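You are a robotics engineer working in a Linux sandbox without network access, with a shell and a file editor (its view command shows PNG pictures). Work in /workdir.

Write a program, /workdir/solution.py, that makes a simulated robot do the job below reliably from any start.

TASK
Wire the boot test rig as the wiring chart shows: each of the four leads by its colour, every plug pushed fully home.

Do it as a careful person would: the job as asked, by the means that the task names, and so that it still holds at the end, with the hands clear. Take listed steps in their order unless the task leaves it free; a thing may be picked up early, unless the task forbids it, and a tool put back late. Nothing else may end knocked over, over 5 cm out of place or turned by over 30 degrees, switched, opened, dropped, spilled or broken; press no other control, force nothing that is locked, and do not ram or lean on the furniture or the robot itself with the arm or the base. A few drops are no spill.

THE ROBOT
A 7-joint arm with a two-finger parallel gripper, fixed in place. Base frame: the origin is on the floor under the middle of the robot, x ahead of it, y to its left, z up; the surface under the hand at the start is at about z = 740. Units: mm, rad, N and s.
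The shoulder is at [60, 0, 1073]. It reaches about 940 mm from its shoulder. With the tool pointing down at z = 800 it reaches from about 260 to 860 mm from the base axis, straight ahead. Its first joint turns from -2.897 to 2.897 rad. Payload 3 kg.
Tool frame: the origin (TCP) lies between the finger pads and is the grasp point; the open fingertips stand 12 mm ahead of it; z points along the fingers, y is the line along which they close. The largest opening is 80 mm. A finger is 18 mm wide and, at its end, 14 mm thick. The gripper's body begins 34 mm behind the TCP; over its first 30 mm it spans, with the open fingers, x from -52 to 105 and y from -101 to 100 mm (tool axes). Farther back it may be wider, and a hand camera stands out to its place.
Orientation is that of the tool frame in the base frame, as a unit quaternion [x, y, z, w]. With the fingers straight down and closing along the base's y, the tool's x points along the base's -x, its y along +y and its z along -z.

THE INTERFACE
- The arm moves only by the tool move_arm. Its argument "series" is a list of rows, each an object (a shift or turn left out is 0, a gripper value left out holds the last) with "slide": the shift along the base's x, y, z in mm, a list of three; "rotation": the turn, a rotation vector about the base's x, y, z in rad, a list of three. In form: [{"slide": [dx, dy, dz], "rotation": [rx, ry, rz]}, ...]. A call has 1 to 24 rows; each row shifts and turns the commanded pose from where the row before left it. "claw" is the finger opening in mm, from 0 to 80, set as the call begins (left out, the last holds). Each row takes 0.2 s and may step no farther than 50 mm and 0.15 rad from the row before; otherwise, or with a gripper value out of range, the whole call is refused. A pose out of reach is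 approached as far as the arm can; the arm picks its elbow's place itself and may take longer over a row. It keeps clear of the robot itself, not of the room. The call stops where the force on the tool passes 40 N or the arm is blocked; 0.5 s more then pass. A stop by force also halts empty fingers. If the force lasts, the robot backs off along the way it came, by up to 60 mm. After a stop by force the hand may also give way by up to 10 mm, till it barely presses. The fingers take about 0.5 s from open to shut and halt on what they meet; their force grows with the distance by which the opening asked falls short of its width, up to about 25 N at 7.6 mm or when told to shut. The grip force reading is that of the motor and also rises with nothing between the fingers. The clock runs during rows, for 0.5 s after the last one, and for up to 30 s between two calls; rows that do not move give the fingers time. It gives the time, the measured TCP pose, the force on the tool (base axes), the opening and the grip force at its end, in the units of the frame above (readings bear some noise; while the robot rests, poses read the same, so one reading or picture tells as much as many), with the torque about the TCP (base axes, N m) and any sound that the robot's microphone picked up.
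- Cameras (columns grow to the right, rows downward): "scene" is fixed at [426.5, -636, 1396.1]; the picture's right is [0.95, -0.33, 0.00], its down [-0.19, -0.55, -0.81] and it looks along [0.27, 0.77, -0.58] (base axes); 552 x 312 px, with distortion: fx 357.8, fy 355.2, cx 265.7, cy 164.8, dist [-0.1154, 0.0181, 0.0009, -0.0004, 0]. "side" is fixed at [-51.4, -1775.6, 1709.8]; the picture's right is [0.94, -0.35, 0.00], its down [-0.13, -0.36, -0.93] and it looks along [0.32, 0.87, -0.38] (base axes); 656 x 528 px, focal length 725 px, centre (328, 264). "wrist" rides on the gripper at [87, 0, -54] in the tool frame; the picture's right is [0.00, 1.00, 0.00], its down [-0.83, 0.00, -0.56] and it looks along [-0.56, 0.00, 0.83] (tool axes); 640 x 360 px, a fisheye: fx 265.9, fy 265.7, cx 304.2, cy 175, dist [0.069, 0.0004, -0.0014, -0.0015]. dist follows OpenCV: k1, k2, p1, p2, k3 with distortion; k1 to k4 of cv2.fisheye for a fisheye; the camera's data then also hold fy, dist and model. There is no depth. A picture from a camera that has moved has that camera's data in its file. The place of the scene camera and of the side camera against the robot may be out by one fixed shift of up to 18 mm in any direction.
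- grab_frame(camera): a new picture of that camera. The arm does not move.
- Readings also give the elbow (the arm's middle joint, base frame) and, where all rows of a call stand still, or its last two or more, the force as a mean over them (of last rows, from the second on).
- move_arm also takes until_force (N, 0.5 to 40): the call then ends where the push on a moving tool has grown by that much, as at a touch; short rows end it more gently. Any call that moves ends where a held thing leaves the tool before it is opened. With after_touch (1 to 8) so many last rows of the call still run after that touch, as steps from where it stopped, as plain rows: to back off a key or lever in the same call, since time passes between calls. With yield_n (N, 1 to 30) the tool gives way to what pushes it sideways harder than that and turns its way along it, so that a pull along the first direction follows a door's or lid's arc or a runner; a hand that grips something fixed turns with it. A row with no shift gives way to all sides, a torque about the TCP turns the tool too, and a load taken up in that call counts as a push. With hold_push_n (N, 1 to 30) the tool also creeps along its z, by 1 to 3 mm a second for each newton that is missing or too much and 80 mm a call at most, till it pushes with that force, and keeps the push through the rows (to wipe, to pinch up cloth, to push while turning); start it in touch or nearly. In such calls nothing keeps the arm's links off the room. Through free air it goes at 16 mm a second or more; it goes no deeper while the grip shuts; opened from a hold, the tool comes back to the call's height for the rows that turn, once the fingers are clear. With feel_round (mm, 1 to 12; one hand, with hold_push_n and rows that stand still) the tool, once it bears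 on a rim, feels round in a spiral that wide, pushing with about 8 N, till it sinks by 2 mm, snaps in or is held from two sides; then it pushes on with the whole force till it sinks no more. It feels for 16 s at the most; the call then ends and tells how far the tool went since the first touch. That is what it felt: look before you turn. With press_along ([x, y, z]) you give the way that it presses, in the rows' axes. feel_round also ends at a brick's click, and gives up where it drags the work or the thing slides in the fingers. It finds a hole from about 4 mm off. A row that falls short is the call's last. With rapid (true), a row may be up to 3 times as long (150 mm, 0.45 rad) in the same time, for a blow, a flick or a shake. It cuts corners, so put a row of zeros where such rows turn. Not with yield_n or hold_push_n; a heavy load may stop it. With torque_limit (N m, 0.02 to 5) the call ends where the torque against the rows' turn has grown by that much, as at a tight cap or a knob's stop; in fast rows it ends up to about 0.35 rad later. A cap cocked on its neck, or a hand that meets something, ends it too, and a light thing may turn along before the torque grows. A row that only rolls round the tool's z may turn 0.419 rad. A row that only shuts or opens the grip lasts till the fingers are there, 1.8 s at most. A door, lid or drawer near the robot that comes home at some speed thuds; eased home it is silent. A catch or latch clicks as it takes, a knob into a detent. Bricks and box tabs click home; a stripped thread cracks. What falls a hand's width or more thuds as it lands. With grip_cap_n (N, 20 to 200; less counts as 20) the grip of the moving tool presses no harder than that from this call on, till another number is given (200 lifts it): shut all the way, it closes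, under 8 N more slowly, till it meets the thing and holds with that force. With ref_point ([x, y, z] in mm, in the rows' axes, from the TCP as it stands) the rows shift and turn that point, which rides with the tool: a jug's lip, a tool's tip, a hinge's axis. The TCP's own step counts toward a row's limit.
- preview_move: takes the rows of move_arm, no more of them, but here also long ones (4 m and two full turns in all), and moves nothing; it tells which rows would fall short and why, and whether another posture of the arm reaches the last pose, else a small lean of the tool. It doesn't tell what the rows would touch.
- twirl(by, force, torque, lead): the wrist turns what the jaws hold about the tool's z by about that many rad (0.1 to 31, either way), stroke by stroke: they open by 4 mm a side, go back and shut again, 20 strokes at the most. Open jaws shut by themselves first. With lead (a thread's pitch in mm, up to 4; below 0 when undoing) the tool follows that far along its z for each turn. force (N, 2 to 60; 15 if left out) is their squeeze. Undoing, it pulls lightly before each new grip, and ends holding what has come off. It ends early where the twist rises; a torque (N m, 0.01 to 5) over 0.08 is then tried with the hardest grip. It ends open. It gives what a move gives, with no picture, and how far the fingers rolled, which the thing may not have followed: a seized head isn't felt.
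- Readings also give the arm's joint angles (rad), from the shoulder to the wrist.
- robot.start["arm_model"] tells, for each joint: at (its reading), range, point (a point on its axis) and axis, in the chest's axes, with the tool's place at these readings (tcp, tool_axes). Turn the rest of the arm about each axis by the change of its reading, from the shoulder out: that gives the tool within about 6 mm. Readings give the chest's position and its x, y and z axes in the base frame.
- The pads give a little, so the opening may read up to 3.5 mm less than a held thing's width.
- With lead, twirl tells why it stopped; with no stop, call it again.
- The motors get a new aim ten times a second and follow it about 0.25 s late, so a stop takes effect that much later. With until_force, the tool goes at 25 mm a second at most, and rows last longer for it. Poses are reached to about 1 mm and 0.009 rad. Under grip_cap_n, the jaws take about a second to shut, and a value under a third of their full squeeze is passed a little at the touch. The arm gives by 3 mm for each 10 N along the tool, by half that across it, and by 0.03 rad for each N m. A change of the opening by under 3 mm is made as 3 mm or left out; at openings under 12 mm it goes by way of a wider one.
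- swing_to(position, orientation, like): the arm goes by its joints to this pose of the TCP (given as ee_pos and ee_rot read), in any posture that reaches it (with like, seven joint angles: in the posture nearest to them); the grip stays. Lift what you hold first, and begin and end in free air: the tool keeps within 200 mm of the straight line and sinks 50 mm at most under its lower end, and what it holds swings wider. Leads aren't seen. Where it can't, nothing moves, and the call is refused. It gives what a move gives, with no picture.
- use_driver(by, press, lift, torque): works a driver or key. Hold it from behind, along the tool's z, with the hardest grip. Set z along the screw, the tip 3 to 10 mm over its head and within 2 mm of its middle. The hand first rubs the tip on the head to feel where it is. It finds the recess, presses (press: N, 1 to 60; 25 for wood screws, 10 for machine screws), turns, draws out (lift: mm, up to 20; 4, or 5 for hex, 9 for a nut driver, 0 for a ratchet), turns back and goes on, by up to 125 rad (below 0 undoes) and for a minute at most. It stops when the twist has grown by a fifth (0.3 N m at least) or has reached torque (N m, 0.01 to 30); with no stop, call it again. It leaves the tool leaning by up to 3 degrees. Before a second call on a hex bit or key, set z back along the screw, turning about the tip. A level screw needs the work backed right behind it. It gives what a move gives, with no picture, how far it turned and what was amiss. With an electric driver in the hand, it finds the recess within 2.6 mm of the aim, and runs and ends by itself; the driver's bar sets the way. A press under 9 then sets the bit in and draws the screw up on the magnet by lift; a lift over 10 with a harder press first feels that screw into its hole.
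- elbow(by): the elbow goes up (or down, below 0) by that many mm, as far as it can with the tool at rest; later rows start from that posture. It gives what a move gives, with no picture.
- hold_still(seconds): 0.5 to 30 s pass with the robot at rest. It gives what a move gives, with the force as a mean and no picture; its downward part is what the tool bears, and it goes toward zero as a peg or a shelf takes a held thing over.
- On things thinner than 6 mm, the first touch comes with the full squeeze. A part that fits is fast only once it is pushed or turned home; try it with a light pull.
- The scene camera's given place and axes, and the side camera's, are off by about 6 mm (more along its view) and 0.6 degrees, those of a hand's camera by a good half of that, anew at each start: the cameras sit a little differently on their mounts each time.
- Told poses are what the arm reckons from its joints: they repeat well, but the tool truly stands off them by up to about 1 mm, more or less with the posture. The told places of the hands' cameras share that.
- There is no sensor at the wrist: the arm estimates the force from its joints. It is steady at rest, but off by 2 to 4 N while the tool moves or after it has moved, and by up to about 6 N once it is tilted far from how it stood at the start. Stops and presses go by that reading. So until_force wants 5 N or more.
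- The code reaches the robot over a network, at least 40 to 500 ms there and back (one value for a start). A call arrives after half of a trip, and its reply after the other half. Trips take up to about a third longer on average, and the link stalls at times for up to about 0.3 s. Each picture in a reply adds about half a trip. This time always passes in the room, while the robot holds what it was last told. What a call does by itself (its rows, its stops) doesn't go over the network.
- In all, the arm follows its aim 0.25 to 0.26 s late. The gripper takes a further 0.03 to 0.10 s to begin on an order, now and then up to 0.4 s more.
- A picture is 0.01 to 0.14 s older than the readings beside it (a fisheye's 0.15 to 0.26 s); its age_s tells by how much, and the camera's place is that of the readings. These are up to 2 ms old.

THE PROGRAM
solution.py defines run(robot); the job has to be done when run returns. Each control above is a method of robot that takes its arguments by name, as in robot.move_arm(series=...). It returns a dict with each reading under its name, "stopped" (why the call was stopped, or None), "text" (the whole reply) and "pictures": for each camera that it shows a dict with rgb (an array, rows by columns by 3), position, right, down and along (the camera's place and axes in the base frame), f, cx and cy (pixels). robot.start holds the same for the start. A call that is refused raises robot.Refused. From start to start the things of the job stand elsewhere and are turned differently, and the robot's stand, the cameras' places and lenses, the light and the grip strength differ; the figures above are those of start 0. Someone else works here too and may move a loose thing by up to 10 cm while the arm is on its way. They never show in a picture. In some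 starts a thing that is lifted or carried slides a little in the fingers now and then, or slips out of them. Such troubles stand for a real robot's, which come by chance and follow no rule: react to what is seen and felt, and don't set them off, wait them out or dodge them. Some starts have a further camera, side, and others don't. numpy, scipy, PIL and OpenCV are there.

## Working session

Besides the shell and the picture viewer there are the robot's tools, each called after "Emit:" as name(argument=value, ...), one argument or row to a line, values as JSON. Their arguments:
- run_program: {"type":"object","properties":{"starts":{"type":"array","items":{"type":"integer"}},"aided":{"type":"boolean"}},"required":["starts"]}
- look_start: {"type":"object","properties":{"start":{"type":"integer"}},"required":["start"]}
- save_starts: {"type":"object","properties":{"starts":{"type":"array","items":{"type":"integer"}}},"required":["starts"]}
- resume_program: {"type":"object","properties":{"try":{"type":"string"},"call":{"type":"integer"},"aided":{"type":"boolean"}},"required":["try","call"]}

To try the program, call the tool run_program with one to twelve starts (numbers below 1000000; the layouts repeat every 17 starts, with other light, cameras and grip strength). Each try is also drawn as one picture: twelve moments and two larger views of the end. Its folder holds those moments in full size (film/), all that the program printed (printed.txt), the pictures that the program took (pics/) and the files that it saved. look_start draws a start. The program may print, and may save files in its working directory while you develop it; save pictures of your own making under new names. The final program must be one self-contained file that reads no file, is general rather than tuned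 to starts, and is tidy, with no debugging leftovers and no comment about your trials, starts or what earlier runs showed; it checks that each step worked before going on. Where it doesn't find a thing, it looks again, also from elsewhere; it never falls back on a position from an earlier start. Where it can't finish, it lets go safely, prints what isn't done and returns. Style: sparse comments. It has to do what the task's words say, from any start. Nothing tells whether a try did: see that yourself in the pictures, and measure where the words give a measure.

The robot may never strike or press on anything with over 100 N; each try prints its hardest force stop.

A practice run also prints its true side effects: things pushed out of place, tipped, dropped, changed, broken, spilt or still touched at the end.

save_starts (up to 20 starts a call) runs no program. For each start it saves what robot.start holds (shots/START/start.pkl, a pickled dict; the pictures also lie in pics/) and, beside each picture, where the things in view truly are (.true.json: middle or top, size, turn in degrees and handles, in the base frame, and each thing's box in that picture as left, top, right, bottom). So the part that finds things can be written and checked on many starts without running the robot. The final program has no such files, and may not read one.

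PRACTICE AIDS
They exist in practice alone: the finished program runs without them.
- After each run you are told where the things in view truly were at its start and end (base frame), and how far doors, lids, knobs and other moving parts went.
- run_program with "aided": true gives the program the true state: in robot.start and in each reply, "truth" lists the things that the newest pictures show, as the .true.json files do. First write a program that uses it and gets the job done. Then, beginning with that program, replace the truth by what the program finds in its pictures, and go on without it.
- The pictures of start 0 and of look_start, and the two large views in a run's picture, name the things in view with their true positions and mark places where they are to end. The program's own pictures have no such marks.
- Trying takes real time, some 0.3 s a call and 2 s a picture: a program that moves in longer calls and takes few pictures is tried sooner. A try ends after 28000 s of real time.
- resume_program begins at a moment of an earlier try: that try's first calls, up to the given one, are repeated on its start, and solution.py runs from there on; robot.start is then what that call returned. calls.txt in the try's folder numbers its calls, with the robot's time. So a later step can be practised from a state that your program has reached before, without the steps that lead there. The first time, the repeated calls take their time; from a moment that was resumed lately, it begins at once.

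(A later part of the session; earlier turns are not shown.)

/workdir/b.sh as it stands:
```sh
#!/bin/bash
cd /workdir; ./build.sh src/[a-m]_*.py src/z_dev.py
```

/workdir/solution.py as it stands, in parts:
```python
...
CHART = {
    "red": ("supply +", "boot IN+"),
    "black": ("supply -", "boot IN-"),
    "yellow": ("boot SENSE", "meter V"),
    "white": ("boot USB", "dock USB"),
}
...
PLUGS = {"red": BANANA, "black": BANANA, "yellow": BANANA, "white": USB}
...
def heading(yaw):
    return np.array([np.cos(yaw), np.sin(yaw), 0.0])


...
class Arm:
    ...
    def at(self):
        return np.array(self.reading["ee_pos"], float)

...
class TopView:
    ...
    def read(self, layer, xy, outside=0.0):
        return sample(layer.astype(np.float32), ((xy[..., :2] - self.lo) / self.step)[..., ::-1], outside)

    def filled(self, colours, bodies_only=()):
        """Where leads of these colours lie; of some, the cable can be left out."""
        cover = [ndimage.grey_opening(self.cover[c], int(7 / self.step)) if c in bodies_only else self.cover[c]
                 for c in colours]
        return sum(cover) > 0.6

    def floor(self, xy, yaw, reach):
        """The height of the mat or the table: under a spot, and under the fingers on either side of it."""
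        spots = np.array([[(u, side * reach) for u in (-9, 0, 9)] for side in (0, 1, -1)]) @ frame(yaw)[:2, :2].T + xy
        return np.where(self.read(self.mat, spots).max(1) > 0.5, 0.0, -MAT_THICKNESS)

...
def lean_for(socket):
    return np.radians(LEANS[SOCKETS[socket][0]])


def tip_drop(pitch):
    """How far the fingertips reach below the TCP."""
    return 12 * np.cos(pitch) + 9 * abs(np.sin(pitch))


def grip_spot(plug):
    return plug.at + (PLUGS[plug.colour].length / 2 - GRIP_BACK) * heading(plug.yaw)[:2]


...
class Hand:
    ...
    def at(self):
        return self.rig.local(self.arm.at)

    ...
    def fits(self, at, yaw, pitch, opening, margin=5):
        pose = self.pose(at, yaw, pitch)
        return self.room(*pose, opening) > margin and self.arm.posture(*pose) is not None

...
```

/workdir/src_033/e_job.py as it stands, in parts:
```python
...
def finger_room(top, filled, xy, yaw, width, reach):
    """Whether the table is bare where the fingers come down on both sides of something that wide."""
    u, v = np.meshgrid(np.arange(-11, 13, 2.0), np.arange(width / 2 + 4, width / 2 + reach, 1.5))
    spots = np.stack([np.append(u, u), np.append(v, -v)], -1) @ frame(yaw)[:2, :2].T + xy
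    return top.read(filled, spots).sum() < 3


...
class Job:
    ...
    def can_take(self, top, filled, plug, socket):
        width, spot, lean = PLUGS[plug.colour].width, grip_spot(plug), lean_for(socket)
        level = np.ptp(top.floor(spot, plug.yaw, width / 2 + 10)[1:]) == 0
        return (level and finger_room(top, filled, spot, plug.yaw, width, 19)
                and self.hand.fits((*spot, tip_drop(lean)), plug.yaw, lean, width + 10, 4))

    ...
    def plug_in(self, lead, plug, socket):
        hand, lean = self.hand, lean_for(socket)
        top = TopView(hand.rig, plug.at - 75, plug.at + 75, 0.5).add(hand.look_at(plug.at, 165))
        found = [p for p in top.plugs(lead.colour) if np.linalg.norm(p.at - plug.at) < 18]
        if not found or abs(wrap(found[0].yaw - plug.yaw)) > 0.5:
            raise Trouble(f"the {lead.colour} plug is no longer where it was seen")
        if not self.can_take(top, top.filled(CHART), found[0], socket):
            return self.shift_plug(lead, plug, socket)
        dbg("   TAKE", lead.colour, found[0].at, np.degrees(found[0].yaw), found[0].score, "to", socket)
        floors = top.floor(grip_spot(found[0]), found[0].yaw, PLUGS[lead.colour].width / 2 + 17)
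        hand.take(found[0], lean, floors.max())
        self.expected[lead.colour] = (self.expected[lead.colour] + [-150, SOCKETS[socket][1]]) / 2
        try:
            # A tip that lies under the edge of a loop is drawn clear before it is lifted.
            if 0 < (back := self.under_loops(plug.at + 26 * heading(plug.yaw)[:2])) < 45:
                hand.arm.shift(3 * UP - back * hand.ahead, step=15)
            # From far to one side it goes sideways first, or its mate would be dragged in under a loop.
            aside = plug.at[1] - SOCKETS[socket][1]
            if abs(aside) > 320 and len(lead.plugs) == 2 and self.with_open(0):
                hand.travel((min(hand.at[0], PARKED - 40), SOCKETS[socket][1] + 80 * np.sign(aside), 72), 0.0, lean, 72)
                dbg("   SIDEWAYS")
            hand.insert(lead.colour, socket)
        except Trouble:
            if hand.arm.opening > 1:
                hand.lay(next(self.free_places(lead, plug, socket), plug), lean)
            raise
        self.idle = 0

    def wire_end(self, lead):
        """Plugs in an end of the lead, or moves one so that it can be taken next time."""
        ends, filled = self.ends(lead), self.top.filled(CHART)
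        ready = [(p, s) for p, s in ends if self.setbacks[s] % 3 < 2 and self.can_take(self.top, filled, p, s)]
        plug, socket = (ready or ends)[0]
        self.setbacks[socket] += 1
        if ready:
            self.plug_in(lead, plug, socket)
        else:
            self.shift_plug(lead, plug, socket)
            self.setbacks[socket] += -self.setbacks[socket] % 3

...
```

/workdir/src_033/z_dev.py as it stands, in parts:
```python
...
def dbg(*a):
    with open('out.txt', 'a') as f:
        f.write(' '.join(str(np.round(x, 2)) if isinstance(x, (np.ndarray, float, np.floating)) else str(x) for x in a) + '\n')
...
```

View /workdir/v/y830918.png

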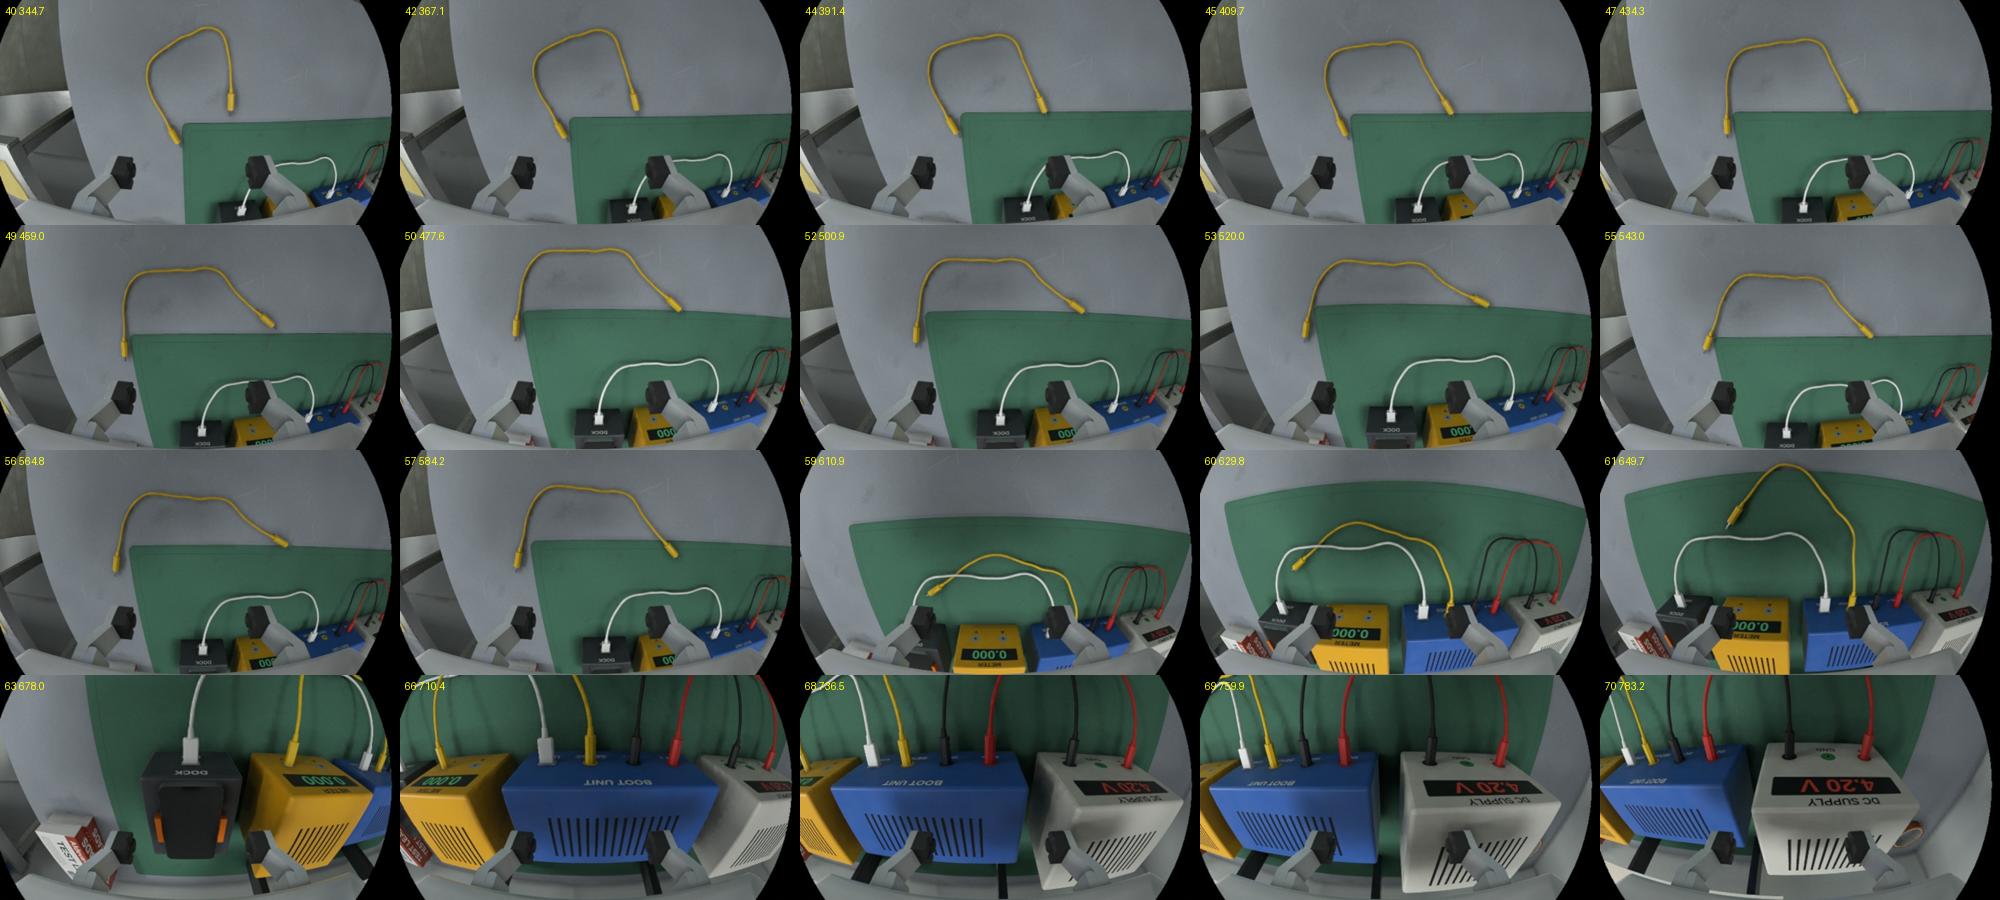

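```bash
cd /workdir && cp solution.py solution_034.py && cp -r src src_034 && python3 - <<'P'
p='src/e_job.py'; s=open(p).read()
s=s.replace('''        if not self.can_take(top, top.filled(CHART), found[0], socket):
''','''        dbg("   CLOSE", _why(self, top, found[0], socket))
        if not self.can_take(top, top.filled(CHART), found[0], socket):
''')
s=s.replace('''        plug, socket = (ready or ends)[0]
''','''        plug, socket = (ready or ends)[0]
        dbg("   FAR", _why(self, self.top, plug, socket), self.setbacks[socket])
''')
open(p,'w').write(s)
open('src/z_dev.py','a').write('''

def _why(job, top, plug, socket):
    width, spot, lean = PLUGS[plug.colour].width, grip_spot(plug), lean_for(socket)
    along = plug.at + np.array([-25, -15, 0, 15, 26])[:, None] * heading(plug.yaw)[:2]
    return (plug.at.round().tolist(), round(np.degrees(plug.yaw)), "floor", top.floor(spot, plug.yaw, width / 2 + 10).tolist(),
            "mat", top.read(top.mat, along).round(1).astype(float).round(1).tolist(),
            "room", bool(finger_room(top, top.filled(CHART), spot, plug.yaw, width, 19)),
            "fits", bool(job.hand.fits((*spot, tip_drop(lean)), plug.yaw, lean, width + 10, 4)))
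''')
P
./b.sh
```

```text
(no output)
```

Emit:
run_program(
  starts=[830918,184623,391761,649968,152913],
)

```text
start 830918: the program ran to its end; ended at 721 s after 386 calls; force stops 0; side effects: none; picture: runs/035_start830918/film.png
truly, at the start (base frame, mm): red lead middle [592.0, 199.0, 745.0]; red plug middle [670.0, 285.0, 747.0], turned -76.0 degrees; red plug middle [701.0, 159.0, 747.0], turned -76.0 degrees; black lead middle [554.0, 491.0, 744.0]; black plug middle [634.0, 565.0, 747.0], turned -77.0 degrees; black plug middle [658.0, 457.0, 747.0], turned -77.0 degrees; yellow lead middle [668.0, -203.0, 744.0]; yellow plug middle [706.0, -85.0, 747.0], turned -55.0 degrees; yellow plug middle [792.0, -208.0, 747.0], turned -55.0 degrees; white lead middle [528.0, 132.0, 744.0]; white plug middle [626.0, 235.0, 746.0], turned -88.0 degrees; white plug middle [633.0, 35.0, 746.0], turned -88.0 degrees
truly, at the end (base frame, mm): red lead middle [628.0, 419.0, 766.0]; red plug middle [717.0, 510.0, 784.0], turned -90.0 degrees; red plug middle [717.0, 327.0, 783.0], turned -90.0 degrees; black lead middle [628.0, 350.0, 768.0]; black plug middle [717.0, 420.0, 784.0], turned -91.0 degrees; black plug middle [717.0, 279.0, 784.0], turned -90.0 degrees; yellow lead middle [626.0, 132.0, 765.0]; yellow plug middle [717.0, 231.0, 784.0], turned -90.0 degrees; yellow plug middle [717.0, 33.0, 784.0], turned -90.0 degrees; white lead middle [628.0, 49.0, 764.0]; white plug middle [715.0, 183.0, 784.0], turned -90.0 degrees; white plug middle [715.0, -85.0, 784.0], turned -90.0 degrees; heat tape roll middle [965.0, 720.0, 750.0], turned -90.0 degrees
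Trying again: a move was stopped or fell short.
All four leads are wired.

start 184623: the program ran to its end; ended at 472 s after 272 calls; force stops 0; side effects: none; picture: runs/035_start184623/film.png
truly, at the start (base frame, mm): red lead middle [560.0, 259.0, 746.0]; red plug middle [644.0, 337.0, 747.0], turned -81.0 degrees; red plug middle [667.0, 205.0, 747.0], turned -88.0 degrees; black lead middle [599.0, 508.0, 744.0]; black plug middle [681.0, 579.0, 746.0], turned -80.0 degrees; black plug middle [701.0, 470.0, 747.0], turned -80.0 degrees; yellow lead middle [576.0, -190.0, 744.0]; yellow plug middle [672.0, -112.0, 747.0], turned -88.0 degrees; yellow plug middle [677.0, -262.0, 747.0], turned -88.0 degrees; white lead middle [501.0, 228.0, 743.0]; white plug middle [625.0, 296.0, 746.0], turned -106.0 degrees; white plug middle [572.0, 103.0, 746.0], turned -105.0 degrees
truly, at the end (base frame, mm): red lead middle [628.0, 370.0, 768.0]; red plug middle [717.0, 460.0, 784.0], turned -90.0 degrees; red plug middle [717.0, 277.0, 784.0], turned -91.0 degrees; black lead middle [627.0, 300.0, 769.0]; black plug middle [717.0, 370.0, 784.0], turned -91.0 degrees; black plug middle [717.0, 229.0, 784.0], turned -90.0 degrees; yellow lead middle [626.0, 82.0, 766.0]; yellow plug middle [717.0, 181.0, 784.0], turned -90.0 degrees; yellow plug middle [717.0, -17.0, 784.0], turned -90.0 degrees; white lead middle [629.0, -1.0, 760.0]; white plug middle [715.0, 133.0, 783.0], turned -90.0 degrees; white plug middle [715.0, -135.0, 783.0], turned -90.0 degrees; heat tape roll middle [965.0, 670.0, 750.0], turned -90.0 degrees
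All four leads are wired.

start 391761: the program ran to its end; ended at 547 s after 261 calls; force stops 0; side effects: none; picture: runs/035_start391761/film.png
truly, at the start (base frame, mm): red lead middle [639.0, 185.0, 744.0]; red plug middle [734.0, 252.0, 747.0], turned -88.0 degrees; red plug middle [737.0, 122.0, 747.0], turned -88.0 degrees; black lead middle [519.0, 321.0, 743.0]; black plug middle [602.0, 391.0, 747.0], turned -80.0 degrees; black plug middle [621.0, 283.0, 747.0], turned -80.0 degrees; yellow lead middle [586.0, -175.0, 744.0]; yellow plug middle [675.0, -87.0, 747.0], turned -82.0 degrees; yellow plug middle [694.0, -236.0, 747.0], turned -82.0 degrees; white lead middle [540.0, 136.0, 744.0]; white plug middle [644.0, 238.0, 747.0], turned -87.0 degrees; white plug middle [639.0, 33.0, 746.0], turned -91.0 degrees
truly, at the end (base frame, mm): red lead middle [678.0, 319.0, 768.0]; red plug middle [767.0, 410.0, 784.0], turned -90.0 degrees; red plug middle [767.0, 227.0, 784.0], turned -90.0 degrees; black lead middle [677.0, 251.0, 769.0]; black plug middle [767.0, 320.0, 784.0], turned -91.0 degrees; black plug middle [767.0, 179.0, 784.0], turned -90.0 degrees; yellow lead middle [676.0, 32.0, 766.0]; yellow plug middle [767.0, 131.0, 784.0], turned -90.0 degrees; yellow plug middle [767.0, -67.0, 784.0], turned -90.0 degrees; white lead middle [678.0, -51.0, 764.0]; white plug middle [765.0, 83.0, 784.0], turned -90.0 degrees; white plug middle [765.0, -185.0, 784.0], turned -90.0 degrees; heat tape roll middle [1015.0, 620.0, 750.0], turned -90.0 degrees
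All four leads are wired.

start 649968: the program ran to its end; ended at 558 s after 266 calls; force stops 0; side effects: none; picture: runs/035_start649968/film.png
truly, at the start (base frame, mm): red lead middle [572.0, 326.0, 745.0]; red plug middle [673.0, 383.0, 747.0], turned -93.0 degrees; red plug middle [663.0, 254.0, 747.0], turned -95.0 degrees; black lead middle [505.0, 529.0, 744.0]; black plug middle [611.0, 555.0, 747.0], turned -107.0 degrees; black plug middle [579.0, 449.0, 747.0], turned -107.0 degrees; yellow lead middle [582.0, -2.0, 744.0]; yellow plug middle [706.0, -2.0, 747.0], turned -127.0 degrees; yellow plug middle [615.0, -121.0, 747.0], turned -127.0 degrees; white lead middle [580.0, 210.0, 744.0]; white plug middle [672.0, 320.0, 746.0], turned -84.0 degrees; white plug middle [692.0, 121.0, 746.0], turned -84.0 degrees
truly, at the end (base frame, mm): red lead middle [628.0, 419.0, 768.0]; red plug middle [717.0, 510.0, 784.0], turned -90.0 degrees; red plug middle [717.0, 327.0, 784.0], turned -90.0 degrees; black lead middle [627.0, 350.0, 769.0]; black plug middle [717.0, 420.0, 784.0], turned -91.0 degrees; black plug middle [717.0, 279.0, 784.0], turned -90.0 degrees; yellow lead middle [627.0, 132.0, 763.0]; yellow plug middle [717.0, 231.0, 784.0], turned -90.0 degrees; yellow plug middle [717.0, 33.0, 784.0], turned -90.0 degrees; white lead middle [626.0, 49.0, 767.0]; white plug middle [715.0, 183.0, 784.0], turned -90.0 degrees; white plug middle [715.0, -85.0, 784.0], turned -90.0 degrees; heat tape roll middle [965.0, 720.0, 750.0], turned -90.0 degrees
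All four leads are wired.

start 152913: the program ran to its end; ended at 488 s after 270 calls; force stops 0; side effects: none; picture: runs/035_start152913/film.png
truly, at the start (base frame, mm): red lead middle [591.0, 230.0, 744.0]; red plug middle [686.0, 296.0, 747.0], turned -89.0 degrees; red plug middle [688.0, 166.0, 747.0], turned -89.0 degrees; black lead middle [552.0, 462.0, 744.0]; black plug middle [619.0, 548.0, 747.0], turned -68.0 degrees; black plug middle [659.0, 446.0, 747.0], turned -68.0 degrees; yellow lead middle [625.0, -180.0, 744.0]; yellow plug middle [665.0, -63.0, 747.0], turned -56.0 degrees; yellow plug middle [749.0, -187.0, 747.0], turned -56.0 degrees; white lead middle [511.0, 259.0, 743.0]; white plug middle [620.0, 350.0, 746.0], turned -94.0 degrees; white plug middle [604.0, 151.0, 746.0], turned -94.0 degrees
truly, at the end (base frame, mm): red lead middle [628.0, 420.0, 767.0]; red plug middle [717.0, 510.0, 784.0], turned -90.0 degrees; red plug middle [717.0, 327.0, 784.0], turned -91.0 degrees; black lead middle [627.0, 350.0, 769.0]; black plug middle [717.0, 420.0, 784.0], turned -91.0 degrees; black plug middle [717.0, 279.0, 784.0], turned -90.0 degrees; yellow lead middle [626.0, 132.0, 766.0]; yellow plug middle [717.0, 231.0, 784.0], turned -90.0 degrees; yellow plug middle [717.0, 33.0, 784.0], turned -90.0 degrees; white lead middle [628.0, 49.0, 763.0]; white plug middle [715.0, 183.0, 784.0], turned -90.0 degrees; white plug middle [715.0, -85.0, 784.0], turned -90.0 degrees; heat tape roll middle [965.0, 720.0, 750.0], turned -90.0 degrees
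All four leads are wired.
```

```bash
cd /workdir && ls && cat final.sh b.sh && grep 'FAR\|CLOSE\|SHIFT\|FEED\|TROUBLE' runs/035_start830918/out.txt | head -80
```

```text
__pycache__
b.sh
build.sh
exp_base.py
final.sh
geo.py
ins.py
mont.py
off.py
pics
runs
shots
show.py
solution.py
solution_015.py
solution_034.py
src
src_013
src_014
src_015
src_027
src_029
src_032
src_033
src_034
st.sh
start0
t1.py
t10.py
t11.py
t12.py
t13.py
t14.py
t15.py
t16.py
t17.py
t18.py
t19.py
t2.py
t20.py
t21.py
t22.py
t23.py
t24.py
t25.py
t26.py
t27.py
t28.py
t29.py
t3.py
t4.py
t5.py
t6.py
t7.py
t8.py
t9.py
tv.py
v
#!/bin/bash
# final single file: sources without the dbg lines
cd /workdir; python3 - <<'P'
import glob,re
parts=[open(f).read().strip('\n') for f in sorted(glob.glob('src/[a-m]_*.py'))]
s='\n\n\n'.join(parts)+'\n'
s=''.join(l for l in s.splitlines(True) if not re.match(r'\s*dbg\(',l))
assert 'dbg' not in s and '_EXTRA' not in s
open('solution.py','w').write(s)
P
python3 -m py_compile solution.py; awk 'length>120{print FILENAME": "FNR": "length}' solution.py; python3 -m pyflakes solution.py 2>/dev/null; wc -l solution.py
#!/bin/bash
cd /workdir; ./build.sh src/[a-m]_*.py src/z_dev.py
   FAR ([-135.0, 20.0], 0, 'floor', [0.0, 0.0, 0.0], 'mat', [1.0, 1.0, 1.0, 1.0, 1.0], 'room', True, 'fits', True) 0
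   CLOSE ([-135.0, 21.0], 0, 'floor', [0.0, 0.0, 0.0], 'mat', [1.0, 1.0, 0.9, 1.0, 1.0], 'room', True, 'fits', True)
   FAR ([-129.0, -40.0], -91, 'floor', [0.0, 0.0, 0.0], 'mat', [1.0, 0.8, 1.0, 1.0, 1.0], 'room', False, 'fits', True) 0
   SHIFT red [-120.   45.] -54.27
   FAR ([-121.0, 48.0], -58, 'floor', [0.0, 0.0, 0.0], 'mat', [1.0, 0.9, 1.0, 1.0, 1.0], 'room', True, 'fits', True) 3
   CLOSE ([-121.0, 50.0], -57, 'floor', [0.0, 0.0, 0.0], 'mat', [1.0, 1.0, 1.0, 1.0, 1.0], 'room', True, 'fits', True)
   FAR ([-102.0, -16.0], 3, 'floor', [0.0, 0.0, 0.0], 'mat', [1.0, 1.0, 1.0, 1.0, 1.0], 'room', True, 'fits', True) 0
   CLOSE ([-102.0, -16.0], 2, 'floor', [0.0, 0.0, 0.0], 'mat', [1.0, 1.0, 1.0, 1.0, 1.0], 'room', True, 'fits', True)
   TROUBLE a move was stopped or fell short
   FAR ([-63.0, -46.0], -6, 'floor', [0.0, 0.0, 0.0], 'mat', [1.0, 1.0, 1.0, 1.0, 1.0], 'room', True, 'fits', True) 1
   CLOSE ([-64.0, -47.0], -7, 'floor', [0.0, 0.0, 0.0], 'mat', [1.0, 1.0, 1.0, 1.0, 1.0], 'room', True, 'fits', True)
   FAR ([-94.0, -221.0], 0, 'floor', [0.0, 0.0, 0.0], 'mat', [1.0, 1.0, 1.0, 1.0, 1.0], 'room', True, 'fits', True) 0
   CLOSE ([-95.0, -220.0], 3, 'floor', [0.0, 0.0, 0.0], 'mat', [1.0, 1.0, 1.0, 1.0, 1.0], 'room', True, 'fits', True)
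   FAR ([-203.0, 195.0], 6, 'floor', [0.0, 0.0, 0.0], 'mat', [1.0, 1.0, 1.0, 1.0, 1.0], 'room', True, 'fits', True) 0
   CLOSE ([-203.0, 196.0], 7, 'floor', [0.0, 0.0, 0.0], 'mat', [0.7, 1.0, 1.0, 1.0, 1.0], 'room', True, 'fits', True)
   FAR ([-162.0, 216.0], 70, 'floor', [0.0, 0.0, 0.0], 'mat', [1.0, 1.0, 1.0, 1.0, 1.0], 'room', True, 'fits', True) 0
   CLOSE ([-162.0, 215.0], 69, 'floor', [0.0, 0.0, 0.0], 'mat', [1.0, 1.0, 1.0, 1.0, 1.0], 'room', True, 'fits', True)
   FAR ([-274.0, -382.0], 9, 'floor', [-2.0, -2.0, -2.0], 'mat', [0.0, 0.0, 0.0, 0.0, 0.0], 'room', True, 'fits', True) 0
   CLOSE ([-275.0, -382.0], 7, 'floor', [-2.0, -2.0, -2.0], 'mat', [0.0, 0.0, 0.0, 0.0, 0.0], 'room', False, 'fits', True)
   SHIFT yellow [-255. -345.] 24.21
   FAR ([-256.0, -346.0], 25, 'floor', [-2.0, -2.0, -2.0], 'mat', [0.0, 0.0, 0.0, 0.0, 0.2], 'room', True, 'fits', True) 1
   CLOSE ([-256.0, -347.0], 25, 'floor', [-2.0, -2.0, -2.0], 'mat', [0.0, 0.0, 0.0, 0.0, 0.6], 'room', False, 'fits', True)
   SHIFT yellow [-240. -315.] 34.22
   FAR ([-239.0, -316.0], 33, 'floor', [-2.0, -2.0, -2.0], 'mat', [0.0, 0.0, 0.4, 0.9, 1.0], 'room', True, 'fits', True) 2
   SHIFT yellow [-240. -285.] 46.14
   FAR ([-239.0, -286.0], 43, 'floor', [-2.0, -2.0, -2.0], 'mat', [0.0, 0.0, 0.5, 0.5, 1.0], 'room', True, 'fits', True) 3
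   CLOSE ([-239.0, -286.0], 42, 'floor', [0.0, -2.0, -2.0], 'mat', [0.0, 0.0, 0.7, 1.0, 1.0], 'room', False, 'fits', True)
   SHIFT yellow [-195. -255.] 56.79
   FAR ([-244.0, -260.0], 43, 'floor', [-2.0, -2.0, -2.0], 'mat', [0.0, 0.0, 0.1, 0.4, 1.0], 'room', True, 'fits', True) 4
   CLOSE ([-244.0, -261.0], 43, 'floor', [-2.0, -2.0, 0.0], 'mat', [0.0, 0.0, 0.3, 0.4, 1.0], 'room', True, 'fits', True)
   SHIFT yellow [-195. -270.] 48.78
   FAR ([-194.0, -270.0], 32, 'floor', [0.0, 0.0, 0.0], 'mat', [1.0, 1.0, 1.0, 1.0, 1.0], 'room', True, 'fits', True) 5
   SHIFT yellow [-180. -240.] 60.0
   FAR ([-169.0, -263.0], 17, 'floor', [0.0, 0.0, 0.0], 'mat', [1.0, 1.0, 1.0, 1.0, 1.0], 'room', True, 'fits', True) 6
   CLOSE ([-170.0, -264.0], 17, 'floor', [0.0, 0.0, 0.0], 'mat', [1.0, 1.0, 1.0, 1.0, 1.0], 'room', True, 'fits', True)
   FAR ([-229.0, -261.0], -91, 'floor', [0.0, 0.0, -2.0], 'mat', [0.4, 0.5, 0.6, 0.6, 0.0], 'room', True, 'fits', False) 0
   SHIFT yellow [-165. -225.] -60.0
   FAR ([-164.0, -226.0], -60, 'floor', [0.0, 0.0, 0.0], 'mat', [1.0, 1.0, 1.0, 1.0, 1.0], 'room', True, 'fits', True) 3
   CLOSE ([-164.0, -224.0], -60, 'floor', [0.0, 0.0, 0.0], 'mat', [1.0, 1.0, 1.0, 1.0, 1.0], 'room', True, 'fits', True)
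```

```bash
cd /workdir && wc -l src/*.py && cat src/e_job.py
```

```text
  261 src/a_base.py
  182 src/b_rig.py
  224 src/c_see.py
  225 src/d_hand.py
  359 src/e_job.py
   22 src/x_collect.py
   32 src/x_exp.py
   10 src/x_jam.py
   33 src/y_fault.py
   53 src/z_dev.py
 1401 total
# How far a wired lead's loop stands out from the panels, with room to spare.
LOOP_DEPTH = 150.0
# Where the plugs of a loose lead wait so that they can't be dragged under a loop.
PARKED = -205.0
CABLE_WIDTH = 3.8
STATIONS = [(-150, -430), (-150, -200), (-150, 20), (-150, 260), (-320, 260), (-320, -70), (-320, -400)]


def finger_room(top, filled, xy, yaw, width, reach):
    """Whether the table is bare where the fingers come down on both sides of something that wide."""
    u, v = np.meshgrid(np.arange(-11, 13, 2.0), np.arange(width / 2 + 4, width / 2 + reach, 1.5))
    spots = np.stack([np.append(u, u), np.append(v, -v)], -1) @ frame(yaw)[:2, :2].T + xy
    return top.read(filled, spots).sum() < 3


def overlap(colour, points):
    """How far these points have to go back to be clear of that colour's loop."""
    left, right = (SOCKETS[name][1] for name in CHART[colour])
    x, y = np.atleast_2d(points).T
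    return max(np.max(x[(y < left + 40) & (y > right - 40)], initial=-1e3) + LOOP_DEPTH, 0)


class Job:
    """Chooses and makes one step after another, each from fresh pictures."""

    def __init__(self, hand):
        self.hand = hand
        self.top = self.hanging = None
        self.leads = {}
        self.expected = {}
        # Failed attempts at each socket, and steps since the last plug went in.
        self.setbacks = dict.fromkeys(SOCKETS, 0)
        self.idle = 0
        self.chance = np.random.default_rng(0)

    def open_sockets(self, colour):
        return [name for name in CHART[colour] if name not in self.hand.seated]

    def with_open(self, count):
        return [colour for colour in CHART if len(self.open_sockets(colour)) == count]

    def under_loops(self, points):
        return max((overlap(colour, points) for colour in self.with_open(0)), default=0)

    def whim(self):
        """A cost that grows while nothing is gained, so that the same move isn't made over and over."""
        return 25 * max(self.idle - 3, 0) * self.chance.random()

    def observe(self, colours):
        """Looks where the leads are expected, and then all over until each is seen whole."""
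        self.top = top = TopView(self.hand.rig, (-470, -640), (110, 500), 1.0)
        stations, self.leads = list(STATIONS), {}
        while missing := [c for c in colours if c not in self.leads or not self.leads[c].whole]:
            hints = [c for c in missing if c in self.expected]
            if hints:
                spot = self.expected.pop(min(hints, key=lambda c: abs(self.expected[c][1] - self.hand.at[1])))
            elif stations:
                spot = stations.pop(np.linalg.norm(stations - self.hand.at[:2], axis=1).argmin())
            else:
                break
            top.add(self.hand.look_at(spot, 260))
            # With nowhere left to look from, a poorer likeness to a plug has to do.
            self.leads = {c: Lead(top, c, self.anchor(c), 0.4 if stations else 0.27) for c in colours}
            for lead in self.leads.values():
                # From far to one side the picture is too coarse to go by.
                lead.whole = lead.whole and np.percentile(top.read(top.sums[0], lead.line), 15) > 1e-4
        self.leads = {c: lead for c, lead in self.leads.items() if lead.line is not None}
        self.hanging = np.zeros_like(top.seen)
        for colour in self.with_open(0):
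            left, right = (SOCKETS[name][1] for name in CHART[colour])
            region = (top.xy[..., 0] > -LOOP_DEPTH) & (top.xy[..., 1] < left + 25) & (top.xy[..., 1] > right - 25)
            self.hanging |= ndimage.maximum_filter(top.filled([colour]), 25) | (region & ~top.seen)
        for colour, lead in self.leads.items():
            self.expected[colour] = (lead.line.min(0) + lead.line.max(0)) / 2 - [15, 0]

    def can_take(self, top, filled, plug, socket):
        width, spot, lean = PLUGS[plug.colour].width, grip_spot(plug), lean_for(socket)
        level = np.ptp(top.floor(spot, plug.yaw, width / 2 + 10)[1:]) == 0
        return (level and finger_room(top, filled, spot, plug.yaw, width, 19)
                and self.hand.fits((*spot, tip_drop(lean)), plug.yaw, lean, width + 10, 4))

    def anchor(self, colour):
        """Where a lead's seated plug is, or None."""
        return next((np.array([-15, SOCKETS[name][1]]) for name in CHART[colour] if name in self.hand.seated), None)

    def body_grips(self, plug):
        """Holds on a plug; at a pinch the fingers may land on a loose cable."""
        width = PLUGS[plug.colour].width
        for harmless in ([], self.with_open(2)):
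            filled = self.top.filled(CHART, harmless)
            for along in (0, 7, -7):
                xy = plug.at + along * heading(plug.yaw)[:2]
                if finger_room(self.top, filled, xy, plug.yaw, width, 21):
                    floor = self.top.floor(xy, plug.yaw, width / 2 + 18).max()
                    yield Grip(xy, plug.yaw, width, width + 14, floor, LENGTHS[plug.colour] - 40)

    def cable_grips(self, lead, order):
        filled, anchor, tether = self.top.filled(CHART), self.anchor(lead.colour), np.inf
        for i in order:
            xy, way = lead.line[i], lead.line[i + 4] - lead.line[i - 4]
            yaw = np.arctan2(way[1], way[0])
            if anchor is not None:
                first, last = np.linalg.norm(lead.line[[0, -1]] - anchor, axis=1)
                left_over = LENGTHS[lead.colour] - 2 * i * len(lead.plugs)
                tether = min(first + 2 * i, last + 2 * (len(lead.line) - i), left_over) - 35
            for opening in (32, 18):
                floors = self.top.floor(xy, yaw, opening / 2 + 13)
                if floors[0] == floors.max() and finger_room(self.top, filled, xy, yaw, 6, opening / 2 + 12):
                    yield Grip(xy, yaw, CABLE_WIDTH, opening, floors[0], tether)
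                    break

    def try_tow(self, lead, grip, goal, turn, lift):
        """Makes the move, with the hand either way round; False if it can't be made safely."""
        anchor, path = self.anchor(lead.colour), np.linspace(grip.xy, goal, 40)
        if anchor is not None and np.linalg.norm(goal - anchor) > grip.tether:
            return False
        if any(np.linalg.norm(grip.xy - xy) < 4 for xy in self.hand.balks[-4:]):
            return False
        if self.top.read(self.hanging, path).any():
            if not any(lead.hidden_by(colour).any() for colour in self.with_open(0)):
                lift = 50
            elif self.idle < 6:
                return False
        for start in sorted(wrap(grip.yaw + np.array([0, np.pi])), key=lambda a: abs(a + turn / 2 - 0.3)):
            poses = itertools.product([(grip.xy, start), (goal, start + turn)], (12, 85))
            fits = (self.hand.fits((*xy, z), yaw, 0.0, grip.opening) for (xy, yaw), z in poses)
            if abs(start + turn) < 3 and all(fits):
                dbg("   TOW", grip.xy, np.degrees(start), grip.width, grip.opening, goal, np.degrees(turn), lift)
                self.expected[lead.colour] += (goal - grip.xy) * (0.8 if anchor is None else 0.4)
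                self.hand.tow(grip, start, goal, start + turn, lift)
                return True
        return False

    def pull_back(self, lead, to):
        """Draws a loose lead away from the panels by the middle of its cable, till all of it is that far back."""
        count, by = len(lead.line), max(lead.line[:, 0].max() - to, 40)
        room = ndimage.distance_transform_edt(~self.top.filled([c for c in CHART if c != lead.colour]))
        home = np.mean([SOCKETS[name][1] for name in CHART[lead.colour]]) - lead.line[:, 1].mean()

        def cost(shift):
            crowding = np.maximum(40 - self.top.read(room, lead.line[[0, -1]] + shift, 40), 0).sum()
            return 2 * (by + shift[0]) + crowding + 0.3 * abs(shift[1]) + 0.2 * abs(shift[1] - home) + self.whim()

        order = sorted(range(22, count - 22, 3), key=lambda i: abs(i - count / 2) + self.whim() / 2)
        for grip in self.cable_grips(lead, order):
            back = min(by, 440 + grip.xy[0])
            shifts = [back * np.array([-a, b]) for a in (1, 0.8, 0.6) for b in (0, -0.25, 0.25, -0.5, 0.5)]
            if any(shift[0] < -20 and self.try_tow(lead, grip, grip.xy + shift, 0.0, 5)
                   for shift in sorted(shifts, key=cost)):
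                dbg("   PULL", lead.colour, by)
                return True
        return False

    def draw_out(self, lead):
        """Draws a last loose end that has slid in under a wired loop back out along the table."""
        loops = [colour for colour in self.with_open(0) if overlap(colour, lead.line[0]) > 0]
        under = max((i for colour in loops for i in np.flatnonzero(lead.hidden_by(colour)[:90])), default=None)
        if under is None:
            return False
        crossing = lead.line[under]
        for grip in self.cable_grips(lead, range(under + 10, min(under + 60, len(lead.line) - 5), 3)):
            slack = np.linalg.norm(grip.xy - crossing)
            ways = itertools.product(np.arange(25, 2 * under + 55, 10), np.radians(np.arange(-70, 71, 10)))
            for by, yaw in sorted(ways, key=lambda way: 70 * abs(way[1]) - way[0]):
                goal = crossing - (slack + by) * heading(yaw)[:2]
                if self.try_tow(lead, grip, goal, wrap(yaw - grip.yaw - np.pi), 3):
                    dbg("   DRAW", lead.colour, crossing, by, np.degrees(yaw))
                    return True
        return False

    def free_places(self, lead, plug, socket):
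        """Places where a plug could lie and be taken from, the handiest first."""
        side = 1 if socket == CHART[lead.colour][0] else -1
        anchor = self.anchor(lead.colour)
        loose_mate = next((p.at for p in lead.plugs if p is not plug), plug.at - [0, 100 * side])
        mate = loose_mate if anchor is None else anchor
        options = []
        for at in map(np.array, itertools.product(range(-270, -70, 15), range(-480, 380, 15))):
            span = np.linalg.norm(at - mate)
            excess = max(span - LENGTHS[lead.colour] + 130, 0)
            if side * (at - mate)[1] > 60 and (anchor is None or not excess) and self.under_loops(at) == 0:
                cost = np.linalg.norm(at - plug.at) + 0.7 * np.linalg.norm(at - [-110, SOCKETS[socket][1]])
                # The cable's spring splays a plug the more, the farther it lies from its mate.
                splay = side * np.radians(np.clip(0.4 * (span - 100), 0, 60))
                options.append((cost + excess + self.whim(), *at, splay))
        filled = self.top.filled([c for c in CHART if c != lead.colour]) | ~self.top.seen
        near = ndimage.maximum_filter(filled, 15)
        for _, x, y, yaw in sorted(options):
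            place = Plug(lead.colour, (x, y), yaw, 0)
            bed = place.at + np.linspace(-40, 30, 15)[:, None] * heading(yaw)[:2]
            if np.linalg.norm(place.at - plug.at) > 30 and not self.top.read(near, bed).any():
                turned = [Plug(lead.colour, place.at - [10, 0], yaw + turn, 0) for turn in (-0.3, 0.3)]
                if all(self.can_take(self.top, filled, p, socket) for p in (place, *turned)):
                    yield place

    def shift_plug(self, lead, plug, socket):
        """Moves a plug that can't be taken to a better place, by its body or else by the cable."""
        order = np.arange(22, min(len(lead.line) - 5, 100), 3)
        order = order if plug is lead.plugs[0] else len(lead.line) - 1 - order
        grips = [*itertools.islice(self.body_grips(plug), 2), *self.cable_grips(lead, order)]
        if self.setbacks[socket] > 3:
            grips = [grips[i] for i in self.chance.permutation(len(grips))]
        places = list(itertools.islice(self.free_places(lead, plug, socket), 6))
        for grip, place in itertools.product(grips, places):
            turn = wrap(place.yaw - plug.yaw) if np.linalg.norm(grip.xy - plug.at) < 70 else 0.0
            if self.try_tow(lead, grip, place.at + frame(turn)[:2, :2] @ (grip.xy - plug.at), turn, 20):
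                dbg("   SHIFT", lead.colour, place.at, np.degrees(place.yaw))
                return
        # Failing that, the plug is fed back along its own cable, or towards the robot.
        for by, way, grip in itertools.product((60, 40, 25, 15), (heading(plug.yaw)[:2], np.array([1, 0])), grips):
            if self.try_tow(lead, grip, grip.xy - by * way, 0.0, 3):
                dbg("   FEED", lead.colour, by)
                return
        raise Trouble(f"no room to move the {lead.colour} plug")

    def next_lead(self):
        """A lead that lies on top, those in the middle of the mat first."""
        def rank(lead):
            others = [o for o in self.leads.values() if o is not lead]
            return (sum(lead.is_under(o) for o in others), lead.colour in ("black", "yellow"),
                    sum(overlap(lead.colour, o.line) > 0 for o in others))
        return min(self.leads.values(), key=rank)

    def ends(self, lead):
        """The plugs with their sockets, first the one whose move disturbs the other least."""
        if len(lead.plugs) == 1:
            leftmost = lead.plugs[0].at[1] > lead.line[-1, 1]
            return [(lead.plugs[0], self.open_sockets(lead.colour)[0 if leftmost else -1])]
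        plugs, sockets = lead.left_to_right(), CHART[lead.colour]
        spreads = [(SOCKETS[sockets[i]][1] - plugs[1 - i].at[1]) * (1, -1)[i] for i in (0, 1)]
        uncrossed = [i for i in np.argsort(spreads) if spreads[i] > 55] or [np.argmax(spreads)]
        return [(plugs[i], sockets[i]) for i in uncrossed]

    def plug_in(self, lead, plug, socket):
        hand, lean = self.hand, lean_for(socket)
        top = TopView(hand.rig, plug.at - 75, plug.at + 75, 0.5).add(hand.look_at(plug.at, 165))
        found = [p for p in top.plugs(lead.colour) if np.linalg.norm(p.at - plug.at) < 18]
        if not found or abs(wrap(found[0].yaw - plug.yaw)) > 0.5:
            raise Trouble(f"the {lead.colour} plug is no longer where it was seen")
        dbg("   CLOSE", _why(self, top, found[0], socket))
        if not self.can_take(top, top.filled(CHART), found[0], socket):
            return self.shift_plug(lead, plug, socket)
        dbg("   TAKE", lead.colour, found[0].at, np.degrees(found[0].yaw), found[0].score, "to", socket)
        floors = top.floor(grip_spot(found[0]), found[0].yaw, PLUGS[lead.colour].width / 2 + 17)
        hand.take(found[0], lean, floors.max())
        self.expected[lead.colour] = (self.expected[lead.colour] + [-150, SOCKETS[socket][1]]) / 2
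        try:
            # A tip that lies under the edge of a loop is drawn clear before it is lifted.
            if 0 < (back := self.under_loops(plug.at + 26 * heading(plug.yaw)[:2])) < 45:
                hand.arm.shift(3 * UP - back * hand.ahead, step=15)
            # From far to one side it goes sideways first, or its mate would be dragged in under a loop.
            aside = plug.at[1] - SOCKETS[socket][1]
            if abs(aside) > 320 and len(lead.plugs) == 2 and self.with_open(0):
                hand.travel((min(hand.at[0], PARKED - 40), SOCKETS[socket][1] + 80 * np.sign(aside), 72), 0.0, lean, 72)
                dbg("   SIDEWAYS")
            hand.insert(lead.colour, socket)
        except Trouble:
            if hand.arm.opening > 1:
                hand.lay(next(self.free_places(lead, plug, socket), plug), lean)
            raise
        self.idle = 0

    def wire_end(self, lead):
        """Plugs in an end of the lead, or moves one so that it can be taken next time."""
        ends, filled = self.ends(lead), self.top.filled(CHART)
        ready = [(p, s) for p, s in ends if self.setbacks[s] % 3 < 2 and self.can_take(self.top, filled, p, s)]
        plug, socket = (ready or ends)[0]
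        dbg("   FAR", _why(self, self.top, plug, socket), self.setbacks[socket])
        self.setbacks[socket] += 1
        if ready:
            self.plug_in(lead, plug, socket)
        else:
            self.shift_plug(lead, plug, socket)
            self.setbacks[socket] += -self.setbacks[socket] % 3

    def step(self):
        self.idle += 1
        self.observe(self.with_open(1) or self.with_open(2))
        dbg("STATE t", self.hand.arm.reading["time"], len(self.hand.seated), {c[0]: ([(*p.at.round().astype(int).tolist(), round(np.degrees(p.yaw)), round(float(p.score), 2)) for p in l.plugs], 2 * len(l.line), bool(l.whole)) for c, l in self.leads.items()})
        if not self.leads:
            raise Trouble("no loose lead is seen")
        lead = self.next_lead()
        if (self.idle < 6 or self.idle % 3 == 0) and any(self.pull_back(*pull) for pull in self.pulls(lead)):
            return
        if not lead.plugs:
            raise Trouble(f"no plug of the {lead.colour} lead is seen")
        if not (self.anchor(lead.colour) is not None and self.idle < 6 and self.draw_out(lead)):
            self.wire_end(lead)

    def pulls(self, lead):
        """The leads that should be drawn back before this one goes on, and how far."""
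        if self.anchor(lead.colour) is not None:
            if not lead.plugs:
                yield lead, 0
            return
        for other in self.leads.values():
            if other is not lead and overlap(lead.colour, other.line) > 0:
                yield other, PARKED
        if self.under_loops(lead.line) > 0:
            yield lead, PARKED
        if not lead.whole:
            yield lead, -120
            return
        # The plug that waits gets dragged towards its socket, and has to stay within the hand's reach.
        first, socket = self.ends(lead)[0]
        x, y = next(p.at for p in lead.plugs if p is not first)
        goal = next(SOCKETS[name][1] for name in CHART[lead.colour] if name != socket)
        if self.under_loops(np.linspace((x + 35, y), (x + 35, goal), 20)) > 0:
            yield lead, PARKED
        if x > -70 or first.at[0] > -45:
            yield lead, -115

    def inspect(self):
        """Looks at each seated plug; one in doubt is pressed again, and a socket found empty counts as open."""
        hand = self.hand
        seated = [(colour, socket) for colour in CHART for socket in CHART[colour] if socket in hand.seated]
        for colour, socket in sorted(seated, key=lambda end: SOCKETS[end[1]][1]):
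            gap = stands_out(hand.look_at_socket(socket), hand.rig, colour, socket)
            if gap is None or gap > 0.7:
                dbg("   CHECK", socket, gap)
                if not hand.press_home(colour, socket, min(gap or 0, PLUGS[colour].pin)):
                    hand.seated.remove(socket)

    def work(self):
        """True once every plug is in and has been seen to be."""
        arm = self.hand.arm
        for _ in range(90):
            try:
                if "pop" in arm.sounds or len(self.with_open(0)) == len(CHART):
                    arm.sounds.discard("pop")
                    self.inspect()
                    if len(self.with_open(0)) == len(CHART) and "pop" not in arm.sounds:
                        return True
                elif self.idle > 16:
                    break
                else:
                    self.step()
            except (Trouble, arm.robot.Refused) as trouble:
                print(f"Trying again: {trouble}.")
                dbg("   TROUBLE", trouble)
        return False


def run(robot):
    arm = Arm(robot)
    try:
        hand = Hand(arm, find_rig(arm))
    except Trouble as trouble:
        print(f"Not done: no lead is wired, as {trouble}.")
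        return
    dbg("RIG", _EXTRA.update(rig=(hand.rig.origin, hand.rig.yaw, hand.rig.sockets, arm.mount)))
    if Job(hand).work():
        print("All four leads are wired.")
        return
    arm.grip(max(arm.opening, 28))
    with contextlib.suppress(Trouble):
        hand.rise()
    missing = [f"{colour} to {socket}" for colour in CHART for socket in CHART[colour] if socket not in hand.seated]
    print("Not done:", ", ".join(missing) or "the last check of the plugs")
```

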